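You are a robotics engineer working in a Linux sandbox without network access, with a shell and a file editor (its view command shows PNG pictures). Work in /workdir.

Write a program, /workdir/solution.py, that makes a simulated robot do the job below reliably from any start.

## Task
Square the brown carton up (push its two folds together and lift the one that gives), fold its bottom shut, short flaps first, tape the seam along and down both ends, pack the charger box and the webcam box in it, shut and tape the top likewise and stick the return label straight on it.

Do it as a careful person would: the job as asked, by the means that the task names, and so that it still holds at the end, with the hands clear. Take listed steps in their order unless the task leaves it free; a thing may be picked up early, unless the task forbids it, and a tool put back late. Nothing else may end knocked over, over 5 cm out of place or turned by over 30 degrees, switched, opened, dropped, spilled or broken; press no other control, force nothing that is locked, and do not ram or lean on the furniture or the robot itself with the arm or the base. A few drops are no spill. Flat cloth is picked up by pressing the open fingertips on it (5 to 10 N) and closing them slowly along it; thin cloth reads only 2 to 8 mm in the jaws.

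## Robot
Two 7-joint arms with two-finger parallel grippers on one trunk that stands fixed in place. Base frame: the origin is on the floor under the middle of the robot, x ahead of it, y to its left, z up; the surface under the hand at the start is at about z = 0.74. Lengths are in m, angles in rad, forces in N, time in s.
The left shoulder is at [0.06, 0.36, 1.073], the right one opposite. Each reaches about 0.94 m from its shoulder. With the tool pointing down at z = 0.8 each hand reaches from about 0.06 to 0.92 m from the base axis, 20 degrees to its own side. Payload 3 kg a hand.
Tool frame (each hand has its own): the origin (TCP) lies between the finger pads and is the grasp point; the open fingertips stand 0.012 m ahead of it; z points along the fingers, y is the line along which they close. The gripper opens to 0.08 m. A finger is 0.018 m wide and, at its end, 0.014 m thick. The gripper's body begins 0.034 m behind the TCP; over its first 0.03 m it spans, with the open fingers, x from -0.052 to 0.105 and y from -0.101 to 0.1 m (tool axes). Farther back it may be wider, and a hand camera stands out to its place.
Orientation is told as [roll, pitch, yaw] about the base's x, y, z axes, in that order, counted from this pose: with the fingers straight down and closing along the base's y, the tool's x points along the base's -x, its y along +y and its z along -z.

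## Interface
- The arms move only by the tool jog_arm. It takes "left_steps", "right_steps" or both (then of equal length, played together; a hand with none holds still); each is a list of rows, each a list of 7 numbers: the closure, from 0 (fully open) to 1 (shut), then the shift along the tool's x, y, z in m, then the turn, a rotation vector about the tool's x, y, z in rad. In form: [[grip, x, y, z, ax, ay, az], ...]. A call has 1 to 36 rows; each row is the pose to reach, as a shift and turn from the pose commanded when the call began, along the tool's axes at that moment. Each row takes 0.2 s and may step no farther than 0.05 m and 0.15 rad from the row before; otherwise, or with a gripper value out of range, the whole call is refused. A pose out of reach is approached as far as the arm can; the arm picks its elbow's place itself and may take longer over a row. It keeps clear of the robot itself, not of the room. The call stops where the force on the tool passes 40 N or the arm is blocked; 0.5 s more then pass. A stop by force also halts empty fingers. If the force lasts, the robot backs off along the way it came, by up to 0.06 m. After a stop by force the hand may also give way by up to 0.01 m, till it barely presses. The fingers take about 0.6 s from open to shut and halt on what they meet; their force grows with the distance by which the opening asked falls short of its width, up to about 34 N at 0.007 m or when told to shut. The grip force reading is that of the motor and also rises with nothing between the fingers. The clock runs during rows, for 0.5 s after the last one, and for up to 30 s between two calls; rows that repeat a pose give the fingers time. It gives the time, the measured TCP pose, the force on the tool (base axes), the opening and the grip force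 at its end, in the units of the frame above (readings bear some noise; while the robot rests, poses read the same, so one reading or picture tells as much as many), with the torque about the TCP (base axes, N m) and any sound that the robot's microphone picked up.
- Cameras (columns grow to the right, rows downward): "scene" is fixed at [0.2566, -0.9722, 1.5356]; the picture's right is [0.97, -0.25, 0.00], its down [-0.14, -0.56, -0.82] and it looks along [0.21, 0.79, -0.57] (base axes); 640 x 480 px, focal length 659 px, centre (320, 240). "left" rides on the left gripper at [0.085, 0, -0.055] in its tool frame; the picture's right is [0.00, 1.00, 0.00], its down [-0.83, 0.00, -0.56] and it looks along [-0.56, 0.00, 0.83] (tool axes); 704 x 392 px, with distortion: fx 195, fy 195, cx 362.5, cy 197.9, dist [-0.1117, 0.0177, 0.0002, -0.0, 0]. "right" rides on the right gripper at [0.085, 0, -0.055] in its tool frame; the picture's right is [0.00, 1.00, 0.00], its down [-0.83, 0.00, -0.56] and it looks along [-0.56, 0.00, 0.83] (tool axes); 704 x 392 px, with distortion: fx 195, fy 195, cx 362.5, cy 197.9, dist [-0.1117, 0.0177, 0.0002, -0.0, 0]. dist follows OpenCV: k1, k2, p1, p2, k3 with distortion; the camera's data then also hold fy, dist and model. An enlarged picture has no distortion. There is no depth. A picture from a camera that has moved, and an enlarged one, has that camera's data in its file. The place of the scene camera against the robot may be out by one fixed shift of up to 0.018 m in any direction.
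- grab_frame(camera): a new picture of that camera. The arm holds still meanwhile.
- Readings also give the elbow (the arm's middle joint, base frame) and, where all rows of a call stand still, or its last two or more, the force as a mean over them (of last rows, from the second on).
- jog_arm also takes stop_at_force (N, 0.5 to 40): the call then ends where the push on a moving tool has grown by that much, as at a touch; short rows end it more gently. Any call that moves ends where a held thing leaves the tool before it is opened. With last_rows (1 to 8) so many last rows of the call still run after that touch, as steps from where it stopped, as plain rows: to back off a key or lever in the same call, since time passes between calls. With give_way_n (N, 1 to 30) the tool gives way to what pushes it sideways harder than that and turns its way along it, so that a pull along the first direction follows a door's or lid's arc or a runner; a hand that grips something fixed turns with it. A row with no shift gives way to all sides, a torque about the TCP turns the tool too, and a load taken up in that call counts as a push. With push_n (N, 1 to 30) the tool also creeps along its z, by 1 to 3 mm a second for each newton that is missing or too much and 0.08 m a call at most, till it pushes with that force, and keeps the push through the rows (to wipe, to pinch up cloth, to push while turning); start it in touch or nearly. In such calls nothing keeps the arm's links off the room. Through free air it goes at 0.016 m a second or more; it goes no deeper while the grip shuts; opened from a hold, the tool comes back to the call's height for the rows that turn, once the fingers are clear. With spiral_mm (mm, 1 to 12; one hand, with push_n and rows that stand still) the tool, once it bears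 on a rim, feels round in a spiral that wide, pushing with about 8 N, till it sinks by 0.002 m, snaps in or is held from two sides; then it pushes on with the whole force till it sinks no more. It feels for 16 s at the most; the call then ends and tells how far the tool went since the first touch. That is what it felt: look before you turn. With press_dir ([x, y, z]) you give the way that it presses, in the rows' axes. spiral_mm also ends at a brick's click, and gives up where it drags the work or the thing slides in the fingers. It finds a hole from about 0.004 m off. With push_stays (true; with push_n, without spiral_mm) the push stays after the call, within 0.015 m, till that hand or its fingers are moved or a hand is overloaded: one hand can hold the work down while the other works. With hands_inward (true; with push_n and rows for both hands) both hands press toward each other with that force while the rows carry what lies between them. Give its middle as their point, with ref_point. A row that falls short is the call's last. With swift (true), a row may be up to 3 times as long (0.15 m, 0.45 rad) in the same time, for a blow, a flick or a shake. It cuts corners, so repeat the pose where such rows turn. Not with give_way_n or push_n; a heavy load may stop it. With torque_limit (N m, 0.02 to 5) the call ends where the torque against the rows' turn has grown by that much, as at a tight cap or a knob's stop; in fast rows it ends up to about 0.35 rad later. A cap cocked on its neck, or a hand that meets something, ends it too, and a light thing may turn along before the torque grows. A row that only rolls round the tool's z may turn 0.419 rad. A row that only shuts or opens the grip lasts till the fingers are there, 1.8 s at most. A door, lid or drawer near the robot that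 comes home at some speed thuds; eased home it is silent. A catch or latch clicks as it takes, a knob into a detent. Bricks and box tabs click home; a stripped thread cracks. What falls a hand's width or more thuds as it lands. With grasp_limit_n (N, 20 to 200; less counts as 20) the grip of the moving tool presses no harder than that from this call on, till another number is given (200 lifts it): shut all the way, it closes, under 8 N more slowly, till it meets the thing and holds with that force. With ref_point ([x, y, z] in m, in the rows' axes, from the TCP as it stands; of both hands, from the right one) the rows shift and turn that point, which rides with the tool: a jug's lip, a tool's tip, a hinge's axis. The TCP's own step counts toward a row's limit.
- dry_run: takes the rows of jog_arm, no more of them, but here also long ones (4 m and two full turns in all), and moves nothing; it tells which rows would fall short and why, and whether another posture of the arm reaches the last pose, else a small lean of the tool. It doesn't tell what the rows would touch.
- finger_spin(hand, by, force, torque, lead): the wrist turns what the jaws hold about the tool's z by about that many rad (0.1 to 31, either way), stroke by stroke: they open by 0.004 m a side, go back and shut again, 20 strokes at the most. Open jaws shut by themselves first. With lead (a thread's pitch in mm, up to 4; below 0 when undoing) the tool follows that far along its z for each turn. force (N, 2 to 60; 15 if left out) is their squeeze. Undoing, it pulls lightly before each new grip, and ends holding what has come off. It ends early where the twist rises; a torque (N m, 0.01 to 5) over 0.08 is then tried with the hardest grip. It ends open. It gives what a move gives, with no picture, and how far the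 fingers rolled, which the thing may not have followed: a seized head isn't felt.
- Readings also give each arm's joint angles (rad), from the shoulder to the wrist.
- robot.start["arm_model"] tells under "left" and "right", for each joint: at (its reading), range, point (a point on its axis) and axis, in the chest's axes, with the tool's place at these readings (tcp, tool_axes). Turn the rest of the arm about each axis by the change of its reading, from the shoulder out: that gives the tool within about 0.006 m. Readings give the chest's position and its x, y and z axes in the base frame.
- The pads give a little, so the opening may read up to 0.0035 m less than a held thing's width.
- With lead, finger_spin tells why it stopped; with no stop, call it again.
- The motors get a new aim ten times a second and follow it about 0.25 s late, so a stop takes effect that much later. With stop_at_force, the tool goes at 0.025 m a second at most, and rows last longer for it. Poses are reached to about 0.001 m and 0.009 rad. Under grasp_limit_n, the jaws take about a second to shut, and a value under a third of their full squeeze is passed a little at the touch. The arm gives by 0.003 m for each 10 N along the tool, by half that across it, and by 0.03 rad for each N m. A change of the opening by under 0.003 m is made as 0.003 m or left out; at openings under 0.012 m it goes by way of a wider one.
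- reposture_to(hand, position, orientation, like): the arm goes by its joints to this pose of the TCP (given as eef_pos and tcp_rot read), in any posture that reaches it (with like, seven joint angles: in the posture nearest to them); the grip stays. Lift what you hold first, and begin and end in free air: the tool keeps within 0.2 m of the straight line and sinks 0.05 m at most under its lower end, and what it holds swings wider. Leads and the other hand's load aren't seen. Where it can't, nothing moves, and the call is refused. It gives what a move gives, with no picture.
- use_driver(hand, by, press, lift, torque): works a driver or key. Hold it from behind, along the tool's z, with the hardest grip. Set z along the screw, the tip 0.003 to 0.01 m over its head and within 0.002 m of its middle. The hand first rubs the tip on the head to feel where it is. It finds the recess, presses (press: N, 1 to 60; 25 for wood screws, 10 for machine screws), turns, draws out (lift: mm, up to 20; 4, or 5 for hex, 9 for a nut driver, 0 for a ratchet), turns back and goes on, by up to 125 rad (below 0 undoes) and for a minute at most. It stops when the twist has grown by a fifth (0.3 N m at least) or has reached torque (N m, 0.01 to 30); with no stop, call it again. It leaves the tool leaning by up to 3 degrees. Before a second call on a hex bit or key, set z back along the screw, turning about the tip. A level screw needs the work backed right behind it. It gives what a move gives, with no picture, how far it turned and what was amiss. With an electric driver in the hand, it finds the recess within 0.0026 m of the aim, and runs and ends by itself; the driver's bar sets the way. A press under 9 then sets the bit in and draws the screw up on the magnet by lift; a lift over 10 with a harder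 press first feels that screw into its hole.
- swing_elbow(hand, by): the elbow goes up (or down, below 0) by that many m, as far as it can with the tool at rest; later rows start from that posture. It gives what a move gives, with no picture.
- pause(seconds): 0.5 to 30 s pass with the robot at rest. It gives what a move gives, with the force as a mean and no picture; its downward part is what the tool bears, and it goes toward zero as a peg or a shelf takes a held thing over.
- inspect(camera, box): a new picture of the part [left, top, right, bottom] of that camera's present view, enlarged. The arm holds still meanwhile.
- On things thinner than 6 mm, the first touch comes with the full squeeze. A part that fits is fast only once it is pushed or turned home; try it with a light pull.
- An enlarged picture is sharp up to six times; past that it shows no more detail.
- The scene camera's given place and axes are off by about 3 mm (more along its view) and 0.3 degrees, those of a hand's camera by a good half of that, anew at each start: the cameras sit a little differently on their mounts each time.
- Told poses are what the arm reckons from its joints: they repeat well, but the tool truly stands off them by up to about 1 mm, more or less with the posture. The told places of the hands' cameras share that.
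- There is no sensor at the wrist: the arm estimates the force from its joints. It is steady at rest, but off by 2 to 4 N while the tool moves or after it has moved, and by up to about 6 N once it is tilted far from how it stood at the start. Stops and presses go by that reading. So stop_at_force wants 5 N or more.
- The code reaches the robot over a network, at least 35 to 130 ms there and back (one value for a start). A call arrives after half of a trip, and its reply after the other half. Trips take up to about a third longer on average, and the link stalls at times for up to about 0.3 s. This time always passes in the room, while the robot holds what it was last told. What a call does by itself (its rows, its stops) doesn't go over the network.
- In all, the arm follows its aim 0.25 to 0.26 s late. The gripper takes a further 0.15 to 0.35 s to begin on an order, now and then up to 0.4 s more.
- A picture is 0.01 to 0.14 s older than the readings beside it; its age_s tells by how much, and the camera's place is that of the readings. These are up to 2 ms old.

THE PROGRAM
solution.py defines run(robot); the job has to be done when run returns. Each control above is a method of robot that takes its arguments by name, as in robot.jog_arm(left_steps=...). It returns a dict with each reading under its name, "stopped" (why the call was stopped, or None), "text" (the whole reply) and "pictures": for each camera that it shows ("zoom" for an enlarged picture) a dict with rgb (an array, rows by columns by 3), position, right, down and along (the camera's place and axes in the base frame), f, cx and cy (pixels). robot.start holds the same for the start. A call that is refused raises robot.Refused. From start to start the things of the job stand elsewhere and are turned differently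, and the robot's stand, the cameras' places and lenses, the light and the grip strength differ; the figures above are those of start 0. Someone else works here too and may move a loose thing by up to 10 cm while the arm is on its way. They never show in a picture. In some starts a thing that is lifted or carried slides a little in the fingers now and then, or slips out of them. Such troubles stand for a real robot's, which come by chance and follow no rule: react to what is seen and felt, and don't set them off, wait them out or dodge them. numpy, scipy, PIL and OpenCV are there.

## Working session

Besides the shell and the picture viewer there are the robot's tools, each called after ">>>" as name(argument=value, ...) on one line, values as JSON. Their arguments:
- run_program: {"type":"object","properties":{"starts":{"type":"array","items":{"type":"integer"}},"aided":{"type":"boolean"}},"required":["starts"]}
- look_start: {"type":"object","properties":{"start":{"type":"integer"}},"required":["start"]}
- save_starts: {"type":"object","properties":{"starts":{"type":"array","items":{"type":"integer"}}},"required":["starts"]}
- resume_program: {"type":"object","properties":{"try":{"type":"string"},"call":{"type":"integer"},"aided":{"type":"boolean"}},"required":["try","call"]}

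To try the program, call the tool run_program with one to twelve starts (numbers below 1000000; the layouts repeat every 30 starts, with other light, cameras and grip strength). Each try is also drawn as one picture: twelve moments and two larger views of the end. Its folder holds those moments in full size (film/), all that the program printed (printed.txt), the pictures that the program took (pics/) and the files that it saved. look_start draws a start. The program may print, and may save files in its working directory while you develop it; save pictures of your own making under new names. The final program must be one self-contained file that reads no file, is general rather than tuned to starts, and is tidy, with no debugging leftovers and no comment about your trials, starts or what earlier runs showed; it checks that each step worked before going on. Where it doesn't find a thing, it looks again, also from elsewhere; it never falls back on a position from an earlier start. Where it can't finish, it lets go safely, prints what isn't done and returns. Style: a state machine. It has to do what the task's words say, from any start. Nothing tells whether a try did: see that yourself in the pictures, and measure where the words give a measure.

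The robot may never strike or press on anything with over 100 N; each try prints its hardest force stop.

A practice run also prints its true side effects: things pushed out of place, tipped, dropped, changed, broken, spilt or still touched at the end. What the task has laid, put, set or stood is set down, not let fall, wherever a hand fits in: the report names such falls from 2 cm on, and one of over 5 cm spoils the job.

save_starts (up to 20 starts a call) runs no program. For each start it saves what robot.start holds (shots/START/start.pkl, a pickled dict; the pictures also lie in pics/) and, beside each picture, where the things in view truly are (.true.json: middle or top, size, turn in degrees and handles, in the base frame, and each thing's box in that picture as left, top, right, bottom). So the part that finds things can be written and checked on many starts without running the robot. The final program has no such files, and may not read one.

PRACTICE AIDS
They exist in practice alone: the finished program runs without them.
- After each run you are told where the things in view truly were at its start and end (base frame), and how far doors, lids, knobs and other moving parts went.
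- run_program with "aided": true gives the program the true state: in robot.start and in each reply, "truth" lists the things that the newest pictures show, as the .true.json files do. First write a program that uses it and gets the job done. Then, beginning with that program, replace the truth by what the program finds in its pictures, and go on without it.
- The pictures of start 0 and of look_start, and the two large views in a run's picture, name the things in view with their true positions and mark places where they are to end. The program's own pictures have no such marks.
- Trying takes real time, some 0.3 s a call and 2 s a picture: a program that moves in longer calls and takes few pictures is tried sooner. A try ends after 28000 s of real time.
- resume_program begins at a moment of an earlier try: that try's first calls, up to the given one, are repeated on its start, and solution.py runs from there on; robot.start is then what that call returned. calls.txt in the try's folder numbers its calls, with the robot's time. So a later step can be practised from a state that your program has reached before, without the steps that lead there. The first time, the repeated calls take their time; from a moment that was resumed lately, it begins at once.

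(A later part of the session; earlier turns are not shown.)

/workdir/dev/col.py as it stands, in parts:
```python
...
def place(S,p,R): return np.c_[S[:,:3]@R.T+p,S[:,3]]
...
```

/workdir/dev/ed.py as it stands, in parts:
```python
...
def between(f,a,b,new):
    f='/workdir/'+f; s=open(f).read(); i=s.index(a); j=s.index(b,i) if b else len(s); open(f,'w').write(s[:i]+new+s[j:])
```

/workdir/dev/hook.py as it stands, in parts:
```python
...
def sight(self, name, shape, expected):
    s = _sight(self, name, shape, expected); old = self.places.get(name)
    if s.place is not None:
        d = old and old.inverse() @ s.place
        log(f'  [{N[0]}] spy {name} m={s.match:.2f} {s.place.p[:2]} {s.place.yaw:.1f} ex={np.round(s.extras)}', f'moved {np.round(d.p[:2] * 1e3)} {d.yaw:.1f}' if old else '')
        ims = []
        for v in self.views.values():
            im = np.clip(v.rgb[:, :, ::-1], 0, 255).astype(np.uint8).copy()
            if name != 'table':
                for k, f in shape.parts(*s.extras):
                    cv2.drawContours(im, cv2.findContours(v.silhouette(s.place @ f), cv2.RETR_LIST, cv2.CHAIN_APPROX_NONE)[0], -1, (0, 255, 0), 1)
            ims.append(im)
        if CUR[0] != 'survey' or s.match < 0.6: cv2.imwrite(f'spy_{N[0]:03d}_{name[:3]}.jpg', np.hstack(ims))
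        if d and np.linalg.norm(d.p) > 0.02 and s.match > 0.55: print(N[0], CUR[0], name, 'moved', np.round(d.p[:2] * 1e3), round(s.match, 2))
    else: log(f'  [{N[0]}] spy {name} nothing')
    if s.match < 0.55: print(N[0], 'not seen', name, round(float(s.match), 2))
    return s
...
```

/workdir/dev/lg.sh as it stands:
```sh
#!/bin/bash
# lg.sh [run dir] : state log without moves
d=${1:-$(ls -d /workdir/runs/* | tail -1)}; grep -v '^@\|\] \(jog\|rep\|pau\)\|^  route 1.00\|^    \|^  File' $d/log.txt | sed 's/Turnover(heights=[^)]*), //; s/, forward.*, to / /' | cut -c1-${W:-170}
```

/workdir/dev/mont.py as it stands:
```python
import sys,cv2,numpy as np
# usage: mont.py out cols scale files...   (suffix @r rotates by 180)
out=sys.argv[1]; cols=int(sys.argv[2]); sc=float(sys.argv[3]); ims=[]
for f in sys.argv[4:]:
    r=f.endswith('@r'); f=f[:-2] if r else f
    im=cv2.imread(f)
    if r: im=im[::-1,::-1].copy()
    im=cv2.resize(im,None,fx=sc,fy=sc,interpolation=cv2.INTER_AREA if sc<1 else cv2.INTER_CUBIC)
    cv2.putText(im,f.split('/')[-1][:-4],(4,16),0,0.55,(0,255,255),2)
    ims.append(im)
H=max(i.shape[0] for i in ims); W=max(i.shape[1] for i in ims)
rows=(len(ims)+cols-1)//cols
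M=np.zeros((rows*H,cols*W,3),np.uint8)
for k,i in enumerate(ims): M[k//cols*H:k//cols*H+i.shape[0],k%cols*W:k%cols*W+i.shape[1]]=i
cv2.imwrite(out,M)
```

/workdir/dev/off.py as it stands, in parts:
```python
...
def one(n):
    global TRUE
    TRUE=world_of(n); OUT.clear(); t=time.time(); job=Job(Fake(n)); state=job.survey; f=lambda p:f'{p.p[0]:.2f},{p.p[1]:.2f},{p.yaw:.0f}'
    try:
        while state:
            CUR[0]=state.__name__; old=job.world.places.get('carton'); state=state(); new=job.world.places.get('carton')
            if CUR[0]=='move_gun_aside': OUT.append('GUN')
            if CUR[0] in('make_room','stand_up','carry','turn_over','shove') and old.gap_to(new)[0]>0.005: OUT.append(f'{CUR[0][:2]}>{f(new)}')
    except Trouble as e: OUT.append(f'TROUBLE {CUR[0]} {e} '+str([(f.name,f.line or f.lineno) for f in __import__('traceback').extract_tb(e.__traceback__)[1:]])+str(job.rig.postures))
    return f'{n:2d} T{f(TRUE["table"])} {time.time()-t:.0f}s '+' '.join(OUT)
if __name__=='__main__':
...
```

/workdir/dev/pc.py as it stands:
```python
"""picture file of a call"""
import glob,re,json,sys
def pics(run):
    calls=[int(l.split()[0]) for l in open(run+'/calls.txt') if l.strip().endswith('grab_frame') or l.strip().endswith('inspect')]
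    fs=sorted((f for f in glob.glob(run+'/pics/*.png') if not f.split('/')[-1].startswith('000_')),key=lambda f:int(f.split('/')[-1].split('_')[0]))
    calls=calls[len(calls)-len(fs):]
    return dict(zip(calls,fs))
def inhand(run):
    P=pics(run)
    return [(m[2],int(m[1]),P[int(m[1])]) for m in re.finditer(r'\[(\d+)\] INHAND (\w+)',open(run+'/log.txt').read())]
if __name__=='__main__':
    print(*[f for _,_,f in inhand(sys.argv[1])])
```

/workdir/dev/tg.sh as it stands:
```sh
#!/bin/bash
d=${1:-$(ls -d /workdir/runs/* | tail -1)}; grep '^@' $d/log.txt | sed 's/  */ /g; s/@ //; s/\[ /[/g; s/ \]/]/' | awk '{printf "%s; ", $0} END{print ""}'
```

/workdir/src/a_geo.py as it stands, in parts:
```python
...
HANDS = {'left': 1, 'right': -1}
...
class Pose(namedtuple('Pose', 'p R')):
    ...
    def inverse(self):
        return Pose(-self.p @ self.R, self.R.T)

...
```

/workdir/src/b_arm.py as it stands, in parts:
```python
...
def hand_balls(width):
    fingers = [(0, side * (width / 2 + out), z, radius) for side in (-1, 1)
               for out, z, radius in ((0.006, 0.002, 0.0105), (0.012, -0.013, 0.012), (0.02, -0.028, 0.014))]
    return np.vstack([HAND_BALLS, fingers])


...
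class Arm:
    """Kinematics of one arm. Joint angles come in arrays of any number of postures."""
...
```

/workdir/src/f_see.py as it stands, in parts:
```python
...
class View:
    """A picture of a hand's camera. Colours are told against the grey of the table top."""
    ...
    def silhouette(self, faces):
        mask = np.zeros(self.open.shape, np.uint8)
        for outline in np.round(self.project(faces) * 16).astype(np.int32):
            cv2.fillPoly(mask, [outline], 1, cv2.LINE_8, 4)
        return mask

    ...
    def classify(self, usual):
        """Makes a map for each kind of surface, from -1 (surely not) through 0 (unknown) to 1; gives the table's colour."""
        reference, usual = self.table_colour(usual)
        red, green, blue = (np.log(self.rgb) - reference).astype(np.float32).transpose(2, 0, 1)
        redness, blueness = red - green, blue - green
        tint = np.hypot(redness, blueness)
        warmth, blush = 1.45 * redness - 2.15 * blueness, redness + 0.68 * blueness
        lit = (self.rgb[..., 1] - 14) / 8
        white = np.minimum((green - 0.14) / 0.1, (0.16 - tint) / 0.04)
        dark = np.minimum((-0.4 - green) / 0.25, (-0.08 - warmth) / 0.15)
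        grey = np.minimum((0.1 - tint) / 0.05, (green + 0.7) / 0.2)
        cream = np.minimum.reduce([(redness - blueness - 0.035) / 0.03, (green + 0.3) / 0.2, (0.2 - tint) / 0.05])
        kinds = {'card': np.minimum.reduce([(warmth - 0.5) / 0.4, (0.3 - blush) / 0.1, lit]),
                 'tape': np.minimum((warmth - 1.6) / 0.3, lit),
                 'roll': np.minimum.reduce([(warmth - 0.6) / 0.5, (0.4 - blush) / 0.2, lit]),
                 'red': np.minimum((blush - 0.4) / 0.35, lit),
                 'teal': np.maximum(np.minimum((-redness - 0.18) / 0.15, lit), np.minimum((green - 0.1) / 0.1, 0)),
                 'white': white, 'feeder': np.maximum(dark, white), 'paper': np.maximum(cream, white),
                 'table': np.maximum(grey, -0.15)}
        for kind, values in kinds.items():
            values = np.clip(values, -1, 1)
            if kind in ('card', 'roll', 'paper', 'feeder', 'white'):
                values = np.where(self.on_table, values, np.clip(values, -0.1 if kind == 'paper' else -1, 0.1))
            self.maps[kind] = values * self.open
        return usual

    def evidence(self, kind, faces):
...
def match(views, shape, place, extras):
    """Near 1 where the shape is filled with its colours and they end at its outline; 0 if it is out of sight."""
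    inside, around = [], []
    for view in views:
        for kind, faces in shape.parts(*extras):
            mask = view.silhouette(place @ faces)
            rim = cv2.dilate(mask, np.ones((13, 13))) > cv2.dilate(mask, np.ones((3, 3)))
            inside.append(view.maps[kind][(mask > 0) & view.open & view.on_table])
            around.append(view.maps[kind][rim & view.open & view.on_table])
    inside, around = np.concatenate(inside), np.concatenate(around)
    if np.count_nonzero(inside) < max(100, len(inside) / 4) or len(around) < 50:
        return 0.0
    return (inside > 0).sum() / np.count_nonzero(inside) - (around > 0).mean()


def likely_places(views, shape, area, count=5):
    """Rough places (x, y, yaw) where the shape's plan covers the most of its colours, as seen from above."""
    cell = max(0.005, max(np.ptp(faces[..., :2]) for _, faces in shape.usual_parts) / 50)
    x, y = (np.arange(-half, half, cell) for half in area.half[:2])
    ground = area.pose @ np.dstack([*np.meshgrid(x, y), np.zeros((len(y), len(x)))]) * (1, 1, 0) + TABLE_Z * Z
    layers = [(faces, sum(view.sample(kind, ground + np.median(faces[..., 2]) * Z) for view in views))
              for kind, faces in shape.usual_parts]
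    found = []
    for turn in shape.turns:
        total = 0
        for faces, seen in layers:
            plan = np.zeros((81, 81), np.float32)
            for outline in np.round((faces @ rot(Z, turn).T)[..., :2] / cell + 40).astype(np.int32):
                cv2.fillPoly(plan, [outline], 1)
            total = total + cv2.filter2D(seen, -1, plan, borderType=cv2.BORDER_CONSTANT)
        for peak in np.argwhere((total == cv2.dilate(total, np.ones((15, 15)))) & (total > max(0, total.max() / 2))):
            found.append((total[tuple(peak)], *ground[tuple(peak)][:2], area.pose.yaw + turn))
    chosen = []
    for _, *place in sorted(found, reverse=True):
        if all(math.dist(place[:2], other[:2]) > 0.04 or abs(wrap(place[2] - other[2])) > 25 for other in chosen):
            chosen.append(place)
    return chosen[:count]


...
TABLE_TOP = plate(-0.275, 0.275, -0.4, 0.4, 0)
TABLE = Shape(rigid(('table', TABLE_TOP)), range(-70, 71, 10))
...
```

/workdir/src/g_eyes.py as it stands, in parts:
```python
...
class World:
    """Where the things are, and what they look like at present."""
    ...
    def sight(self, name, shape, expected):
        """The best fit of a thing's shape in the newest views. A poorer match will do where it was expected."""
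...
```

```bash
cd /workdir; dev/lg.sh runs/064_start47 | head -50; ls runs/064_start47/spy*; python dev/mont.py /tmp/m.png 1 1 runs/064_start47/spy_008_tap.jpg runs/064_start47/spy_06*_tap.jpg
```

```text
[0] == survey t=0.0
  plan 0 0.98 right joint limit
  [7] truth mid None front ([0.385, -0.066, 0.742], -89.0, 0) 
  [8] spy table m=0.37 [ 0.639 -0.032] 28.3 ex=[] 
  [8] spy leaflet m=0.78 [ 0.635 -0.134] -0.5 ex=[] 
  [8] spy carton m=0.97 [ 0.386 -0.141] 1.0 ex=[] 
  [8] spy tape gun nothing
  plan 0 0.98 right joint limit
  [15] truth mid None front ([0.385, -0.066, 0.742], -89.0, 0) 
  [16] spy tape gun nothing
  plan 0 0.98 right joint limit
  [23] truth mid [ 0.387 -0.141  0.746] front ([0.385, -0.066, 0.742], -89.0, 0) btf=0 bw=178
  [24] spy tape gun nothing
  plan 0 0.98 right joint limit
  [31] truth mid None front ([0.385, -0.066, 0.742], -89.0, 0) 
  [32] spy tape gun nothing
[32] TROUBLE <run_path>.Trouble: the tape gun was not found
[33] == survey t=28.8
  plan 0 0.98 right joint limit
  [40] truth mid None front ([0.385, -0.066, 0.742], -89.0, 0) 
  [41] spy table m=0.38 [ 0.625 -0.06 ] 23.1 ex=[] moved [-26. -18.] -5.2
  [41] spy leaflet m=0.75 [ 0.634 -0.134] -0.7 ex=[] moved [-1. -0.] -0.2
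  [41] spy carton m=1.11 [ 0.386 -0.141] 1.0 ex=[] moved [-0. -0.] -0.0
  [41] spy tape gun m=0.44 [ 0.472 -0.431] -89.7 ex=[] 
  plan 0 0.98 right joint limit
  [48] truth mid None front ([0.385, -0.066, 0.742], -89.0, 0) 
  [49] spy tape gun m=0.42 [ 0.472 -0.434] -89.7 ex=[] 
  plan 0 0.98 right joint limit
  [56] truth mid [ 0.387 -0.141  0.746] front ([0.385, -0.066, 0.742], -89.0, 0) btf=0 bw=178
  [57] spy tape gun m=0.72 [ 0.403 -0.281] -72.4 ex=[] 
  [57] spy label m=0.86 [0.622 0.162] 11.3 ex=[] 
  [57] spy charger box m=0.90 [0.39  0.166] 101.2 ex=[] 
  [57] spy webcam box m=0.89 [0.481 0.14 ] 79.1 ex=[] 
[57] == make_room t=46.6
  place[squaring_place] -1.00 None 0.1s
[57] == move_gun_aside t=46.6
  plan 0 0.33 right ('carton', 0)
  [65] truth mid [ 0.387 -0.141  0.746] front ([0.385, -0.066, 0.742], -89.0, 0) bbf=0 btf=0 bw=178 fbf=0 ftf=0 lbf=0 ltf=0 lw=2
  [65] spy tape gun m=0.91 [ 0.408 -0.28 ] -74.7 ex=[] moved [0. 6.] -2.3
[68] TROUBLE <run_path>.Trouble: the tape gun was not gripped
[70] == move_gun_aside t=70.7
  plan 0 0.33 right ('carton', 0)
  [78] truth mid [ 0.387 -0.141  0.746] front ([0.385, -0.066, 0.742], -89.0, 0) bbf=0 btf=0 bw=178 fbf=0 ftf=0 lbf=0 ltf=0 lw=2
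  [78] spy tape gun m=0.90 [ 0.417 -0.275] -79.1 ex=[] moved [-2. 10.] -4.5
[81] TROUBLE <run_path>.Trouble: the tape gun was not gripped
[83] == move_gun_aside t=88.0
  plan 0 0.33 right ('carton', 0)
  [91] truth mid [ 0.387 -0.141  0.746] front ([0.385, -0.066, 0.742], -89.0, 0) bbf=0 btf=0 bw=178 fbf=0 ftf=0 lbf=0 ltf=0 lw=2
  [91] spy tape gun m=0.90 [ 0.426 -0.273] -83.1 ex=[] moved [-1.  9.] -3.9
[94] TROUBLE <run_path>.Trouble: the tape gun was not gripped
runs/064_start47/spy_008_tab.jpg
runs/064_start47/spy_041_tab.jpg
runs/064_start47/spy_041_tap.jpg
runs/064_start47/spy_049_tap.jpg
runs/064_start47/spy_065_tap.jpg
runs/064_start47/spy_078_tap.jpg
runs/064_start47/spy_091_tap.jpg
runs/064_start47/spy_108_tap.jpg[ WARN:0@0.012] global loadsave.cpp:275 findDecoder imread_('runs/064_start47/spy_008_tap.jpg'): can't open/read file: check file path/integrity
Traceback (most recent call last):
  File "/workdir/dev/mont.py", line 8, in <module>
    im=cv2.resize(im,None,fx=sc,fy=sc,interpolation=cv2.INTER_AREA if sc<1 else cv2.INTER_CUBIC)
cv2.error: OpenCV(4.12.0) /io/opencv/modules/imgproc/src/resize.cpp:4208: error: (-215:Assertion failed) !ssize.empty() in function 'resize'
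```

View /tmp/m.png

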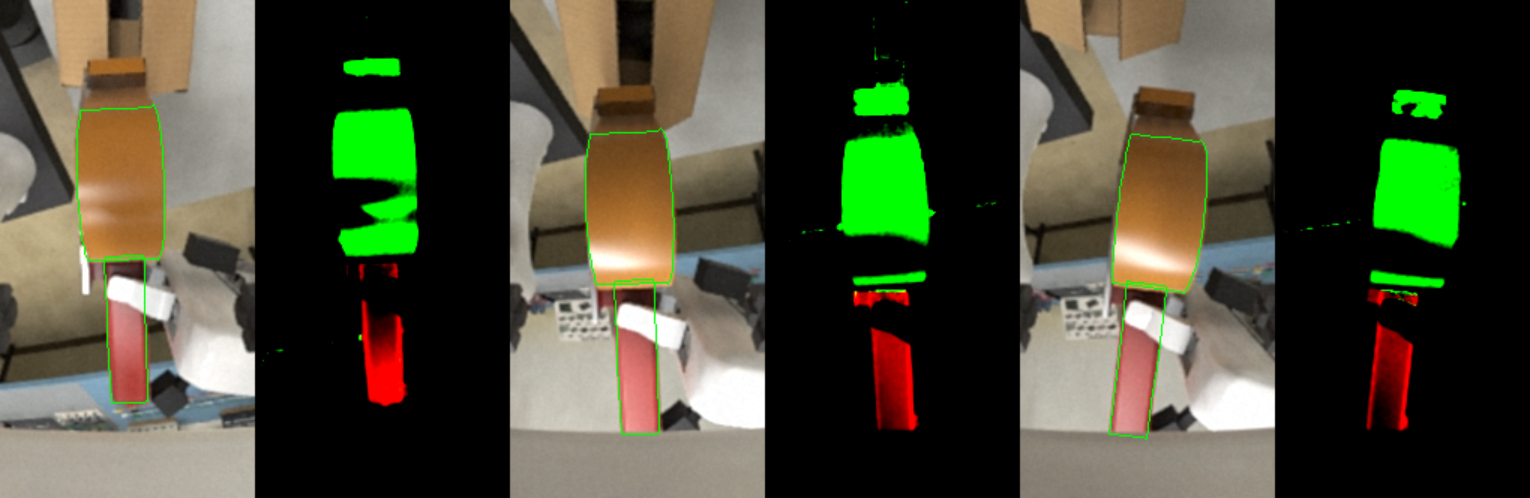

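```bash
cd /workdir; cat > dev/lk.py <<'E'
"""load a look: views(run, n)"""
import sys,glob,json,pickle
sys.path.insert(0,'/workdir/dev')
exec(''.join(open(f).read() for f in sorted(glob.glob('/workdir/src/*.py'))))
from PIL import Image
from pc import pics
np.set_printoptions(precision=3,suppress=True,linewidth=200)
START=pickle.load(open('/workdir/shots/16/start.pkl','rb')); ARMS={h:Arm(h,START) for h in HANDS}
def load(f):
    d=json.load(open(f[:-4]+'.json')); d['rgb']=np.array(Image.open(f).convert('RGB')); return d
def world_at(f):
    run=f.rsplit('/',1)[0]; L=pickle.load(open(f,'rb')); P=pics(run)
    balls=[ARMS[h].balls(L['q'][h],hand_balls(L['widths'][h])) for h in HANDS]; arms=[np.concatenate(p) for p in zip(*balls)]
    w=World(); w.views={h:View(load(P[c]),arms) for h,c in L['calls'].items()}; w.places={k:Pose(*v) for k,v in L['places'].items()}; w.greys=L['greys']
    return w,L
def bgr(v): return np.clip(v.rgb[:,:,::-1],0,255).astype(np.uint8).copy()
def draw(im,v,faces,col=(0,255,0)):
    cv2.drawContours(im,cv2.findContours(v.silhouette(faces),cv2.RETR_LIST,cv2.CHAIN_APPROX_NONE)[0],-1,col,1); return im
def mapim(m): return (np.dstack([np.clip(-m,0,1),np.clip(m,0,1),0*m])*255).astype(np.uint8)
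E
cat > /tmp/t.py <<'E'
exec(open('/workdir/dev/lk.py').read())
rows=[]
for f in sys.argv[1:]:
    w,L=world_at(f); w.places={}
    s=w.sight('table',TABLE,None); print(s.place.p,s.place.yaw,s.match)
    rows+=[np.hstack([draw(bgr(v),v,s.place@TABLE_TOP) for v in w.views.values()]),np.hstack([mapim(v.maps['table']) for v in w.views.values()])]
cv2.imwrite('/tmp/m.png',np.vstack(rows))
E
python /tmp/t.py runs/064_start47/look_007.pkl
```

```text
[ 0.629 -0.053  0.74 ] 24.770791142059487 0.3699944772592746
```

View /tmp/m.png

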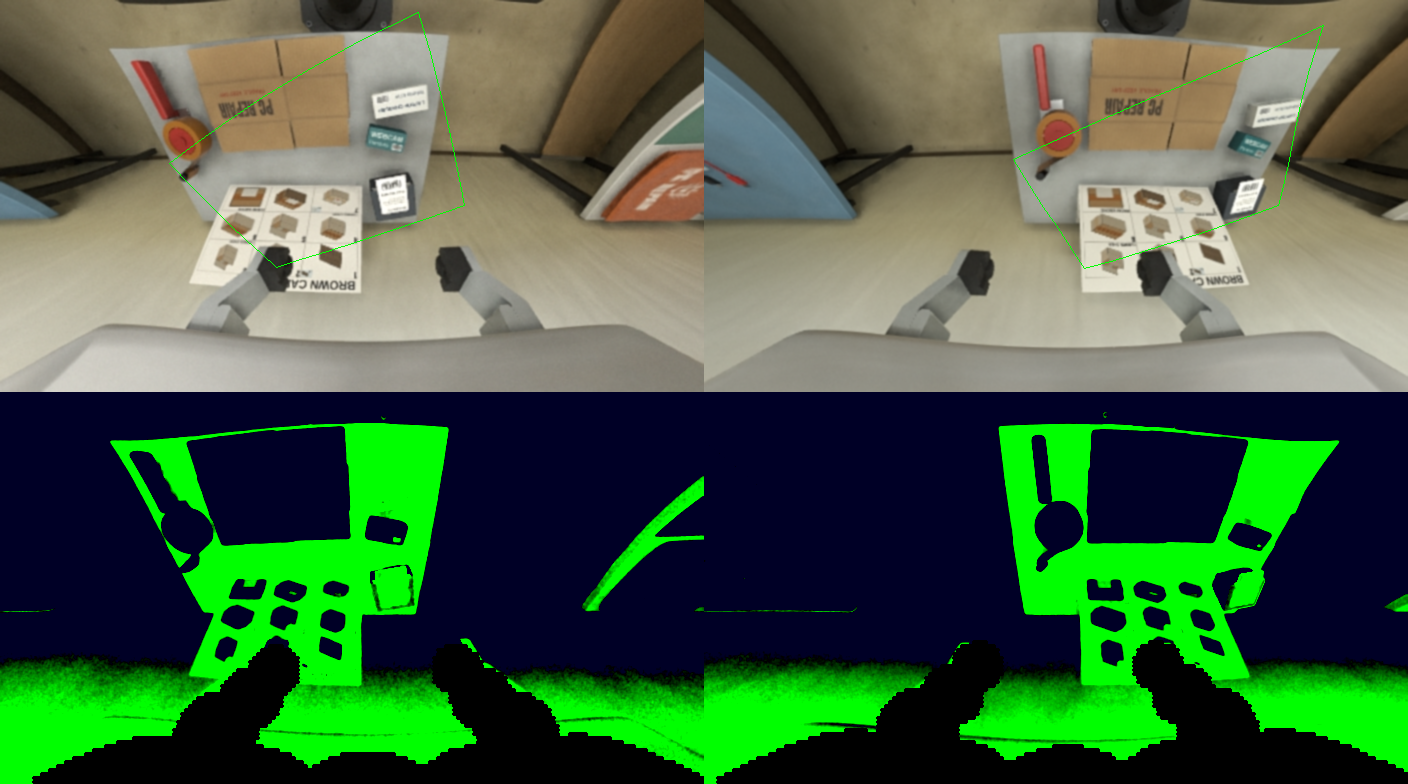

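```bash
cd /workdir; python - <<'E'
import sys; sys.path.insert(0,'dev'); from ed import *
sub('src/f_see.py',"""                values = np.where(self.on_table, values, np.clip(values, -0.1 if kind == 'paper' else -1, 0.1))
""","""                values = np.where(self.on_table, values, np.clip(values, -0.1 if kind == 'paper' else -1, 0.1))
            elif kind == 'table':
                values = np.where(self.rays[..., 2] < -0.65, values, -0.15)
""")
between('src/f_see.py',"    inside, around = [], []","def likely_places",'''    inside, around = [], []
    for kind, faces in shape.parts(*extras):
        area = seen = 0
        for view in views:
            mask = view.silhouette(place @ faces)
            rim = cv2.dilate(mask, np.ones((13, 13))) > cv2.dilate(mask, np.ones((3, 3)))
            inside.append(view.maps[kind][(mask > 0) & view.open & view.on_table])
            around.append(view.maps[kind][rim & view.open & view.on_table])
            area, seen = area + mask.sum(), seen + np.count_nonzero(inside[-1])
        if seen < max(50, area / 5):
            return 0.0
    inside, around = np.concatenate(inside), np.concatenate(around)
    return (inside > 0).sum() / np.count_nonzero(inside) - (around > 0).sum() / max(len(around), 50)


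''')
sub('src/f_see.py',"def likely_places(views, shape, area, count=5):","def likely_places(views, shape, area, count=6):")
E
cat > /tmp/t.py <<'E'
exec(open('/workdir/dev/lk.py').read())
import time
for f in sys.argv[1:]:
  try:
    w,L=world_at(f)
    if L['state']!='survey': continue
  except Exception as e: continue
  w.places={}; t=time.time(); out=''
  for n in w.shapes:
      s=w.sight(n,w.shapes[n],None)
      if s.place is None: out+=f' {n}:none'; continue
      w.places[n]=s.place
      if n=='table': out+=f' T {s.place.p[:2]} {s.place.yaw:.1f} m={s.match:.2f}'
      elif n=='leaflet': d=w.places['table'].inverse()@s.place; out+=f' L {d.p[:2]} {d.yaw:.1f} m={s.match:.2f} |'
      else: out+=f' {s.match:.2f}'
  print(f[5:].replace('/look','').replace('.pkl',''),out,f'{time.time()-t:.0f}s',flush=True)
E
OMP_NUM_THREADS=1 python /tmp/t.py runs/064_start47/look_0{07,15,23,40}.pkl runs/05[01]*/look_00?.pkl runs/04[89]*/look_00?.pkl runs/064_start3?/look_007.pkl
```

```text
064_start47_007  T [ 0.524 -0.128] 0.1 m=0.48 L [ 0.109 -0.006] -0.8 m=0.91 | 0.96 0.77 0.88 0.88 0.83 3s
064_start47_015  T [ 0.524 -0.131] 0.0 m=0.47 L [ 0.109 -0.003] -0.8 m=0.91 | 0.96 0.77 0.88 0.88 0.83 3s
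064_start47_023  T [ 0.525 -0.129] -0.1 m=0.44 L [ 0.107 -0.003] -1.4 m=0.89 | 0.96 0.78 0.86 0.89 0.88 3s
064_start47_040  T [ 0.524 -0.129] 0.1 m=0.48 L [ 0.109 -0.005] -0.9 m=0.92 | 0.96 0.78 0.88 0.88 0.82 3s
051_start31_007  T [ 0.573 -0.23 ] -0.0 m=0.53 L [ 0.096 -0.014] -0.1 m=0.71 | 0.96 0.78 0.92 0.92 0.89 3s
051_start32_007  T [ 0.524 -0.23 ] 0.4 m=0.51 L [ 0.111 -0.002] -1.0 m=0.89 | 0.98 0.80 0.92 0.93 0.88 3s
051_start33_007  T [ 0.576 -0.08 ] -0.0 m=0.52 L [ 0.111 -0.001] 0.1 m=0.86 | 0.96 0.79 0.89 0.91 0.90 3s
051_start34_007  T [ 0.523 -0.18 ] 0.0 m=0.53 L [ 0.109 -0.001] -0.4 m=0.89 | 0.92 0.79 0.87 0.91 0.81 3s
051_start35_007  T [ 0.522 -0.233] 0.2 m=0.48 L [ 0.104 -0.068] 0.5 m=0.72 | 0.97 0.78 0.88 0.93 0.86 3s
051_start38_007  T [ 0.573 -0.179] 0.0 m=0.56 L [ 0.096 -0.   ] -0.7 m=0.75 | 0.98 0.78 0.86 0.95 0.83 3s
051_start39_007  T [ 0.523 -0.131] -0.3 m=0.52 L [ 0.11  -0.001] 0.8 m=0.89 | 0.97 0.76 0.88 0.88 0.82 3s
051_start47_007  T [ 0.524 -0.131] -0.0 m=0.48 L [ 0.109 -0.003] -0.6 m=0.92 | 0.96 0.78 0.87 0.88 0.83 3s
048_start0_007  T [ 0.624 -0.136] 0.1 m=0.52 L [ 0.112 -0.001] -0.5 m=0.90 | 0.97 0.77 0.85 0.78 0.84 3s
048_start17_007  T [ 0.523 -0.132] -0.4 m=0.47 L [ 0.112 -0.002] -0.0 m=0.92 | 0.91 0.77 0.87 0.86 0.79 3s
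048_start23_007  T [ 0.662 -0.209] -44.9 m=0.46 L [ 0.118 -0.006] 0.6 m=0.82 | 0.92 0.76 0.83 0.95 0.89 3s
048_start7_007  T [ 0.623 -0.082] -0.5 m=0.48 L [0.108 0.   ] -0.1 m=0.90 | 0.95 0.78 0.81 0.84 0.86 2s
064_start33_007  T [ 0.575 -0.081] -0.2 m=0.51 L [ 0.11  -0.001] 0.5 m=0.87 | 0.96 0.79 0.88 0.91 0.90 3s
064_start34_007  T [ 0.523 -0.182] 0.1 m=0.53 L [0.109 0.   ] -0.7 m=0.89 | 0.92 0.79 0.88 0.91 0.81 3s
064_start35_007  T [ 0.523 -0.232] 0.3 m=0.48 L [ 0.103 -0.068] 0.6 m=0.72 | 0.97 0.78 0.89 0.93 0.86 3s
```

```bash
cd /workdir; for s in 33 34 35; do dev/lg.sh runs/064_start$s | sed -n '/== take_gun/,$p' | grep -v route | cut -c1-150; dev/tg.sh runs/064_start$s | sed 's/\.0 / /g; s/\[[^]]* \([^] ]*\)\]/&/g' | cut -c1-2300; done
```

```text
[145] == take_gun t=264.0
  plan 0 0.87 right joint limit
  [159] truth mid [ 0.421 -0.123  0.866] front ([0.353, -0.087, 0.866], -116.0, 90) bbf=53 btf=0 bw=92 fbf=53 ftf=1 ltf=0 rtf=0 rw=88
  [159] spy tape gun m=0.92 [ 0.414 -0.399] 4.0 ex=[] moved [ 1. -1.] 1.1
  grip force 34.2 0.022
[164] == check_grip t=293.3
  plan (-0.08, 45) 0.90 other arm
  [174] truth mid [ 0.421 -0.123  0.866] front ([0.353, -0.087, 0.866], -116.0, 90) bbf=53 btf=0 bw=92 fbf=53 ftf=1 lbf=89 lw=88 rbf=97 rtf=0 rw=88
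  [174] held gun m=0.75 roller [-2.  0.  2.] c [90. 18. 31.] h [-2.  0. 31.] true c [91. 17. 29.] h [-3.  0. 30.]
  [177] truth mid [ 0.421 -0.123  0.866] front ([0.353, -0.087, 0.866], -116.0, 90) bbf=53 btf=0 bw=92 fbf=53 ftf=1 lbf=89 ltf=0 lw=88 rbf=97 rw=88
  [177] spy carton m=1.09 [ 0.419 -0.127] -26.5 ex=[57. 55. 89. 88.] moved [-2. -7.] 0.1
[177] == tape t=310.4
  plan 0 0.59 other arm
  [189] truth mid [ 0.421 -0.123  0.866] front ([0.353, -0.087, 0.866], -116.0, 90) bbf=53 bw=92 fbf=53 ftf=1 lbf=89 ltf=0 lw=88 rbf=97 rtf=0 rw=88
  [189] spy carton m=0.99 [ 0.43 -0.12] -25.7 ex=[50. 52. 88. 88.] moved [ 6. 11.] 0.7
[189] TROUBLE <run_path>.Trouble: the carton has been moved
[190] == take_gun t=330.4
[190] == check_grip t=330.4
  plan (-0.08, 45) 0.90 other arm
  [202] truth mid [ 0.421 -0.123  0.866] front ([0.353, -0.087, 0.866], -116.0, 90) bbf=53 btf=0 bw=92 fbf=53 ftf=1 lbf=89 lw=88 rbf=97 rtf=0 rw=88
  [202] held gun m=0.72 roller [-1.  0.  1.] c [91. 18. 31.] h [-1.  0. 32.] true c [90. 17. 29.] h [-3.  0. 30.]
  [205] truth mid [ 0.421 -0.123  0.866] front ([0.353, -0.087, 0.866], -116.0, 90) bbf=53 btf=0 bw=92 fbf=53 ftf=1 lbf=89 ltf=0 lw=88 rbf=97 rw=88
  [205] spy carton m=1.11 [ 0.42  -0.125] -26.2 ex=[59. 56. 88. 90.] moved [-7. -9.] -0.5
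[205] == tape t=350.3
  plan 0 0.60 other arm
  [217] truth mid [ 0.421 -0.123  0.866] front ([0.353, -0.087, 0.866], -116.0, 90) bbf=53 bw=92 fbf=53 ftf=1 lbf=89 ltf=0 lw=88 rbf=97 rtf=0 rw=88
  [217] spy carton m=1.14 [ 0.43 -0.12] -26.0 ex=[50. 52. 88. 89.] moved [7. 9.] 0.3
[273] == put_gun_back t=465.2
  plan 0.035 0.88 right joint limit
[286] == check_tape t=487.2
  plan 0 0.59 right joint limit
  [296] truth mid [ 0.422 -0.122  0.866] front ([0.354, -0.087, 0.866], -115.0, 90) bbf=90 btf=1 bw=92 fbf=90 ftf=0 lbf=90 ltf=0 lw=88 rbf=97 rtf=0 rw
  [297] spy carton m=1.09 [ 0.423 -0.121] -24.4 ex=[90. 90. 90. 90.] moved [1. 1.] 1.9
[297] == turn_over t=501.7
138 -42 3 [-0.8 -4.3]; 129 -42 3 [2.1 -0.4]; 128 -42 3 [2.6 0.9]; 127 -42 3 [3.1 -1.1]; 126 -42 3 [2.8 0.1]; 125 -42 3 [4.2 0.1]; 124 -42 3 [5.6 -0.4]; 123 -42 3 [5.8 -0.5] rip; 122.5 -26 3 [5.4 -1.7]; 121.5 -26 3 [6.5 0.2] rip; 121 -11 3 [4.3 -1.7] rip; 121 21 3 [2. -1.8]; 100 21 -10 [-0.1 -0.2]; 100 18 -10 [-0.1 1.3]; 100 17 -10 [1. 0.6]; 100 16 -10 [0.3 -0.4]; 100 15 -10 [0.3 -0.7]; 100 14 -10 [-0.1 0.9]; 100 13 -10 [0.5 2.7]; 100 12 -10 [0.4 2.8]; 100 11 -10 [1. 2.7]; 100 10 -10 [2. 4.5] rip; 82 10 -10 [1.6 5.4] rip; 63.5 10 -10 [2.3 5.2] rip; 45 10.1 -4 [2. 5.3] rip; 26.5 10.2 2 [1.5 4.1] rip; 8 10.4 8 [1.5 4.6] rip; -10.5 10.2 14 [2. 6.6] rip; -29 9.9 20 [4.4 6.9] rip; -47.5 9.5 26 [3.7 6.8] rip; -66 8.9 32 [2. 9.1] rip; -84.5 8.3 38 [1.3 6.7] rip; -108 7.2 48 [1.7 6.8] rip; -134 -11 50 [0.8 -0.5]; -134 -11 77 [1.7 -0.4]; -130 -11 77 [-0.4 -1.1]; -129 -11 77 [-1.3 -0.2]; -128 -11 77 [-1.6 -0.5]; -127 -11 77 [-4.7 -0.6]; -126 -11 77 [-5.5 -0.4]; -125 -11 77 [-6.7 -0.7] rip; -124.5 -26 77 [-6.1 1.2] rip; -124 -42 77 [-5.1 1.5] rip; -126 -42 50 [-0.4 -1.4]; -126 -42 48 [-1.8 -0.3]; -125.2 -42 46 [-3.4 -2.7]; -124.4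 -42 44 [-4.1 -2.]; -123.6 -42 42 [-3.8 -1.3] snap; -160 -42 42 [0. -0.5]; -160 100 42 [-0.3 -1.4]; 
[161] == take_gun t=276.9
  plan 0 0.81 right joint limit
  [175] truth mid [ 0.397 -0.153  0.866] front ([0.329, -0.117, 0.866], -116.0, 90) bbf=53 btf=1 bw=92 fbf=53 ftf=0 lbf=89 rbf=98 rtf=0 rw=88
  [175] spy tape gun m=0.92 [ 0.362 -0.506] 10.9 ex=[] moved [ 3. -1.] 1.6
  grip force 23.3 0.0219
[180] == check_grip t=304.4
  plan (-0.08, 45) 0.91 other arm
  [189] truth mid [ 0.397 -0.153  0.866] front ([0.329, -0.117, 0.866], -116.0, 90) bbf=53 btf=1 bw=92 fbf=53 ftf=0 lbf=89 rbf=98 rtf=0 rw=88
  [189] held gun m=0.77 roller [ 1.  0. -8.] c [93. 18. 27.] h [ 1.  0. 32.] true c [92. 17. 26.] h [-2.  0. 32.]
  [192] truth mid [ 0.397 -0.153  0.866] front ([0.329, -0.117, 0.866], -116.0, 90) bbf=53 btf=1 bw=92 fbf=53 ftf=0 lbf=89 ltf=0 lw=88 rbf=98 rw=88
  [192] spy carton m=1.11 [ 0.397 -0.152] -27.5 ex=[59. 55. 88. 88.] moved [-1.  2.] -1.3
[192] == tape t=320.6
  plan 0 0.63 other arm
  [203] truth mid [ 0.397 -0.153  0.866] front ([0.329, -0.117, 0.866], -116.0, 90) bbf=53 btf=1 bw=92 fbf=53 ftf=0 rbf=98 rtf=0 rw=88
  [203] spy carton m=1.14 [ 0.403 -0.153] -27.1 ex=[53. 54. 88. 88.] moved [5. 2.] 0.4
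[267] == put_gun_back t=438.9
  plan 0.035 0.81 right joint limit
[280] == check_tape t=460.6
  plan 0 0.38 right joint limit
  [290] truth mid [ 0.397 -0.153  0.866] front ([0.329, -0.117, 0.866], -116.0, 90) bbf=90 btf=1 bw=93 fbf=90 lbf=90 ltf=0 lw=87 rbf=98 rtf=0 rw=87
  [291] spy carton m=1.07 [ 0.398 -0.152] -24.8 ex=[90. 90. 90. 90.] moved [1. 2.] 2.7
[291] == turn_over t=474.9
138 -42 3 [-0.3 -5.3]; 129 -42 3 [1.1 -0.1]; 128 -42 3 [2.2 -0.6]; 127 -42 3 [1.9 0.]; 126 -42 3 [0.6 -0.1]; 125 -42 3 [-0.5 0.]; 124 -42 3 [0.9 -0.5]; 123 -42 3 [1.2 0.4]; 122 -42 3 [2.1 -0.9]; 121 -42 3 [2.2 -0.9]; 120 -42 3 [4.2 -2.1]; 119 -42 3 [4.8 -1.8]; 118 -42 3 [5.4 -2.2]; 117 -42 3 [5.9 -1.2] rip; 116.5 -26 3 [5. -0.9] rip; 116 -11 3 [2.9 -2.9] rip w22.1; 116 21 3 [-0.5 -0.9]; 100 21 -10 [-1.1 -1.]; 100 18 -10 [1.1 -0.3]; 100 17 -10 [-0.6 -0.4]; 100 16 -10 [1.5 -1.3]; 100 15 -10 [0.5 0.2]; 100 14 -10 [0.8 1.4]; 100 13 -10 [0. 1.4]; 100 12 -10 [0.3 2.4]; 100 11 -10 [0.5 3.7]; 100 10 -10 [0.5 5.9] rip; 82 10 -10 [1.3 3.3] rip; 63.5 10 -10 [1.8 3.4] rip; 45 10.1 -4 [2.3 5.8] rip; 26.5 10.2 2 [2.1 2.1] rip; 8 10.4 8 [0.3 2.9] rip; -10.5 10.2 14 [2.1 2.8] rip; -29 9.9 20 [-0.1 5.] rip; -47.5 9.5 26 [1.3 4.7] rip; -66 8.9 32 [0.6 4.] rip; -84.5 8.3 38 [0.7 4.7] rip; -108 7.2 48 [-1. 4.1] rip; -134 -11 50 [-0.4 -0.6]; -134 -11 77 [-1.3 -0.3]; -130 -11 77 [0.8 -0.4]; -129 -11 77 [-0.6 -0.6]; -128 -11 77 [-0.9 -0.1]; -127 -11 77 [-1.7 -2.]; -126 -11 77 [0.1 -1.8]; -125 -11 77 [-0.8 -1.3]; -124 -11 77 [-2.8 -1.7]; -123 -11 77 [-2.8 -1.6]; -122 -11 77 [-4.2 -0.3] rip; -121.5 -26 77 [-4.3 0.1] rip; -121 -42 77 [-5.1 1.] rip; -123 -42 50 [1.1 -2.4] w22.4; -123 -42 48 [0.5 -0.9] w22.4; -122.2 -42 46 [-1.6 -1.5] w22.4; -121.4 -42 44 [-0.4 -0.9] w22.4; -120.6 -42 42 [-0.1 -0.8] snap w22.4; -160 -42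 42 [1.8 0.4] w22.4; -160 100 42 [1.3 -2.4] w22.4; 
[160] == take_gun t=302.1
  plan 0 0.83 right joint limit
  [174] truth mid [ 0.367 -0.168  0.866] front ([0.294, -0.144, 0.866], -107.0, 90) bbf=53 btf=1 bw=92 fbf=53 ftf=0 rtf=0 rw=88
  [174] spy tape gun m=0.92 [ 0.356 -0.535] 3.2 ex=[] moved [ 3. -1.] 1.1
  grip force 45.2 0.0218
[179] == check_grip t=331.7
  plan (-0.08, 45) 0.91 other arm
  [189] truth mid [ 0.367 -0.168  0.866] front ([0.294, -0.144, 0.866], -107.0, 90) bbf=53 btf=1 bw=92 fbf=53 ftf=0 lbf=89 lw=88 rbf=99 rtf=0 rw=88
  [189] held gun m=0.78 roller [-1.  0. -0.] c [91. 18. 29.] h [-1.  0. 29.] true c [90. 17. 29.] h [-4.  0. 30.]
  [192] truth mid [ 0.367 -0.168  0.866] front ([0.294, -0.144, 0.866], -107.0, 90) bbf=53 btf=1 bw=92 fbf=53 ftf=0 lbf=89 ltf=0 lw=88 rbf=99 rw=88
  [192] spy carton m=1.11 [ 0.363 -0.168] -18.3 ex=[59. 54. 88. 88.] moved [-2.  0.] -0.4
[192] == tape t=348.5
  plan 0 0.63 other arm
  [204] truth mid [ 0.367 -0.168  0.866] front ([0.294, -0.144, 0.866], -107.0, 90) bbf=53 bw=92 fbf=53 ftf=0 lbf=89 ltf=0 lw=88 rbf=99 rtf=0 rw=88
  [204] spy carton m=1.14 [ 0.372 -0.17 ] -18.3 ex=[51. 53. 88. 88.] moved [8. 1.] 0.1
[264] == put_gun_back t=467.4
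  plan 0.035 0.80 right ('leaflet', 0)
[279] == check_tape t=493.7
  plan 0 0.42 right joint limit
  [290] truth mid [ 0.367 -0.168  0.866] front ([0.294, -0.143, 0.866], -107.0, 90) bbf=90 bw=92 fbf=90 ftf=1 lbf=90 ltf=0 lw=88 rbf=98 rtf=0 rw=88
  [291] spy carton m=1.05 [ 0.365 -0.167] -16.1 ex=[90. 90. 90. 90.] moved [1. 1.] 2.2
[291] == turn_over t=509.1
138 -42 3 [-0.6 -1.1]; 129 -42 3 [1.4 -0.5]; 128 -42 3 [1.4 -0.6]; 127 -42 3 [1.2 -0.3]; 126 -42 3 [1. -0.5]; 125 -42 3 [1.7 -0.8]; 124 -42 3 [2.3 -0.2]; 123 -42 3 [2.6 -0.5]; 122 -42 3 [3.2 -0.2]; 121 -42 3 [3.5 0.6]; 120 -42 3 [5.1 0.1] rip; 119.5 -26 3 [4.6 -0.9]; 118.5 -26 3 [5.7 -0.8] rip; 118 -11 3 [5.4 -1.9] rip; 118 21 3 [-1.4 -0.6]; 100 21 -10 [0.4 -1.]; 100 18 -10 [0.9 -0.5]; 100 17 -10 [0.9 -0.4]; 100 16 -10 [1. -0.7]; 100 15 -10 [0.6 0.2]; 100 14 -10 [0.9 1.1]; 100 13 -10 [1.2 1.9]; 100 12 -10 [1.4 2.2]; 100 11 -10 [1.9 2.8]; 100 10 -10 [1. 6.] rip; 82 10 -10 [1.2 4.] rip; 63.5 10 -10 [0.8 3.7] rip; 45 10.1 -4 [0. 5.2] rip; 26.5 10.2 2 [0.4 5.1] rip; 8 10.4 8 [1.2 3.1] rip; -10.5 10.2 14 [0.5 2.2] rip; -29 9.9 20 [-0.6 5.1] rip; -47.5 9.5 26 [1. 5.3] rip; -66 8.9 32 [-0.8 6.9] rip; -84.5 8.3 38 [0.8 6.8] rip; -108 7.2 48 [0.5 6.1] rip; -134 -11 50 [0.2 0.9]; -134 -11 77 [-1. 0.6]; -130 -11 77 [0.4 0.4]; -129 -11 77 [0.6 0.4]; -128 -11 77 [-0.1 -0.6]; -127 -11 77 [-0.1 0.1]; -126 -11 77 [0.2 0.4]; -125 -11 77 [-1.9 0.4]; -124 -11 77 [-2.7 0.9] rip; -123.5 -26 77 [-3.6 1.] rip; -123 -42 77 [-5.5 0.8] rip; -125 -42 50 [-1.4 -0.2]; -125 -42 48 [-0.7 -1.1]; -124.2 -42 46 [-2.1 -0.1]; -123.4 -42 44 [-2.3 -0.9]; -122.6 -42 42 [-6.1 0.2] snap; -160 -42 42 [1.8 0.]; -160 100 42 [-0.5 -1.]; 
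```

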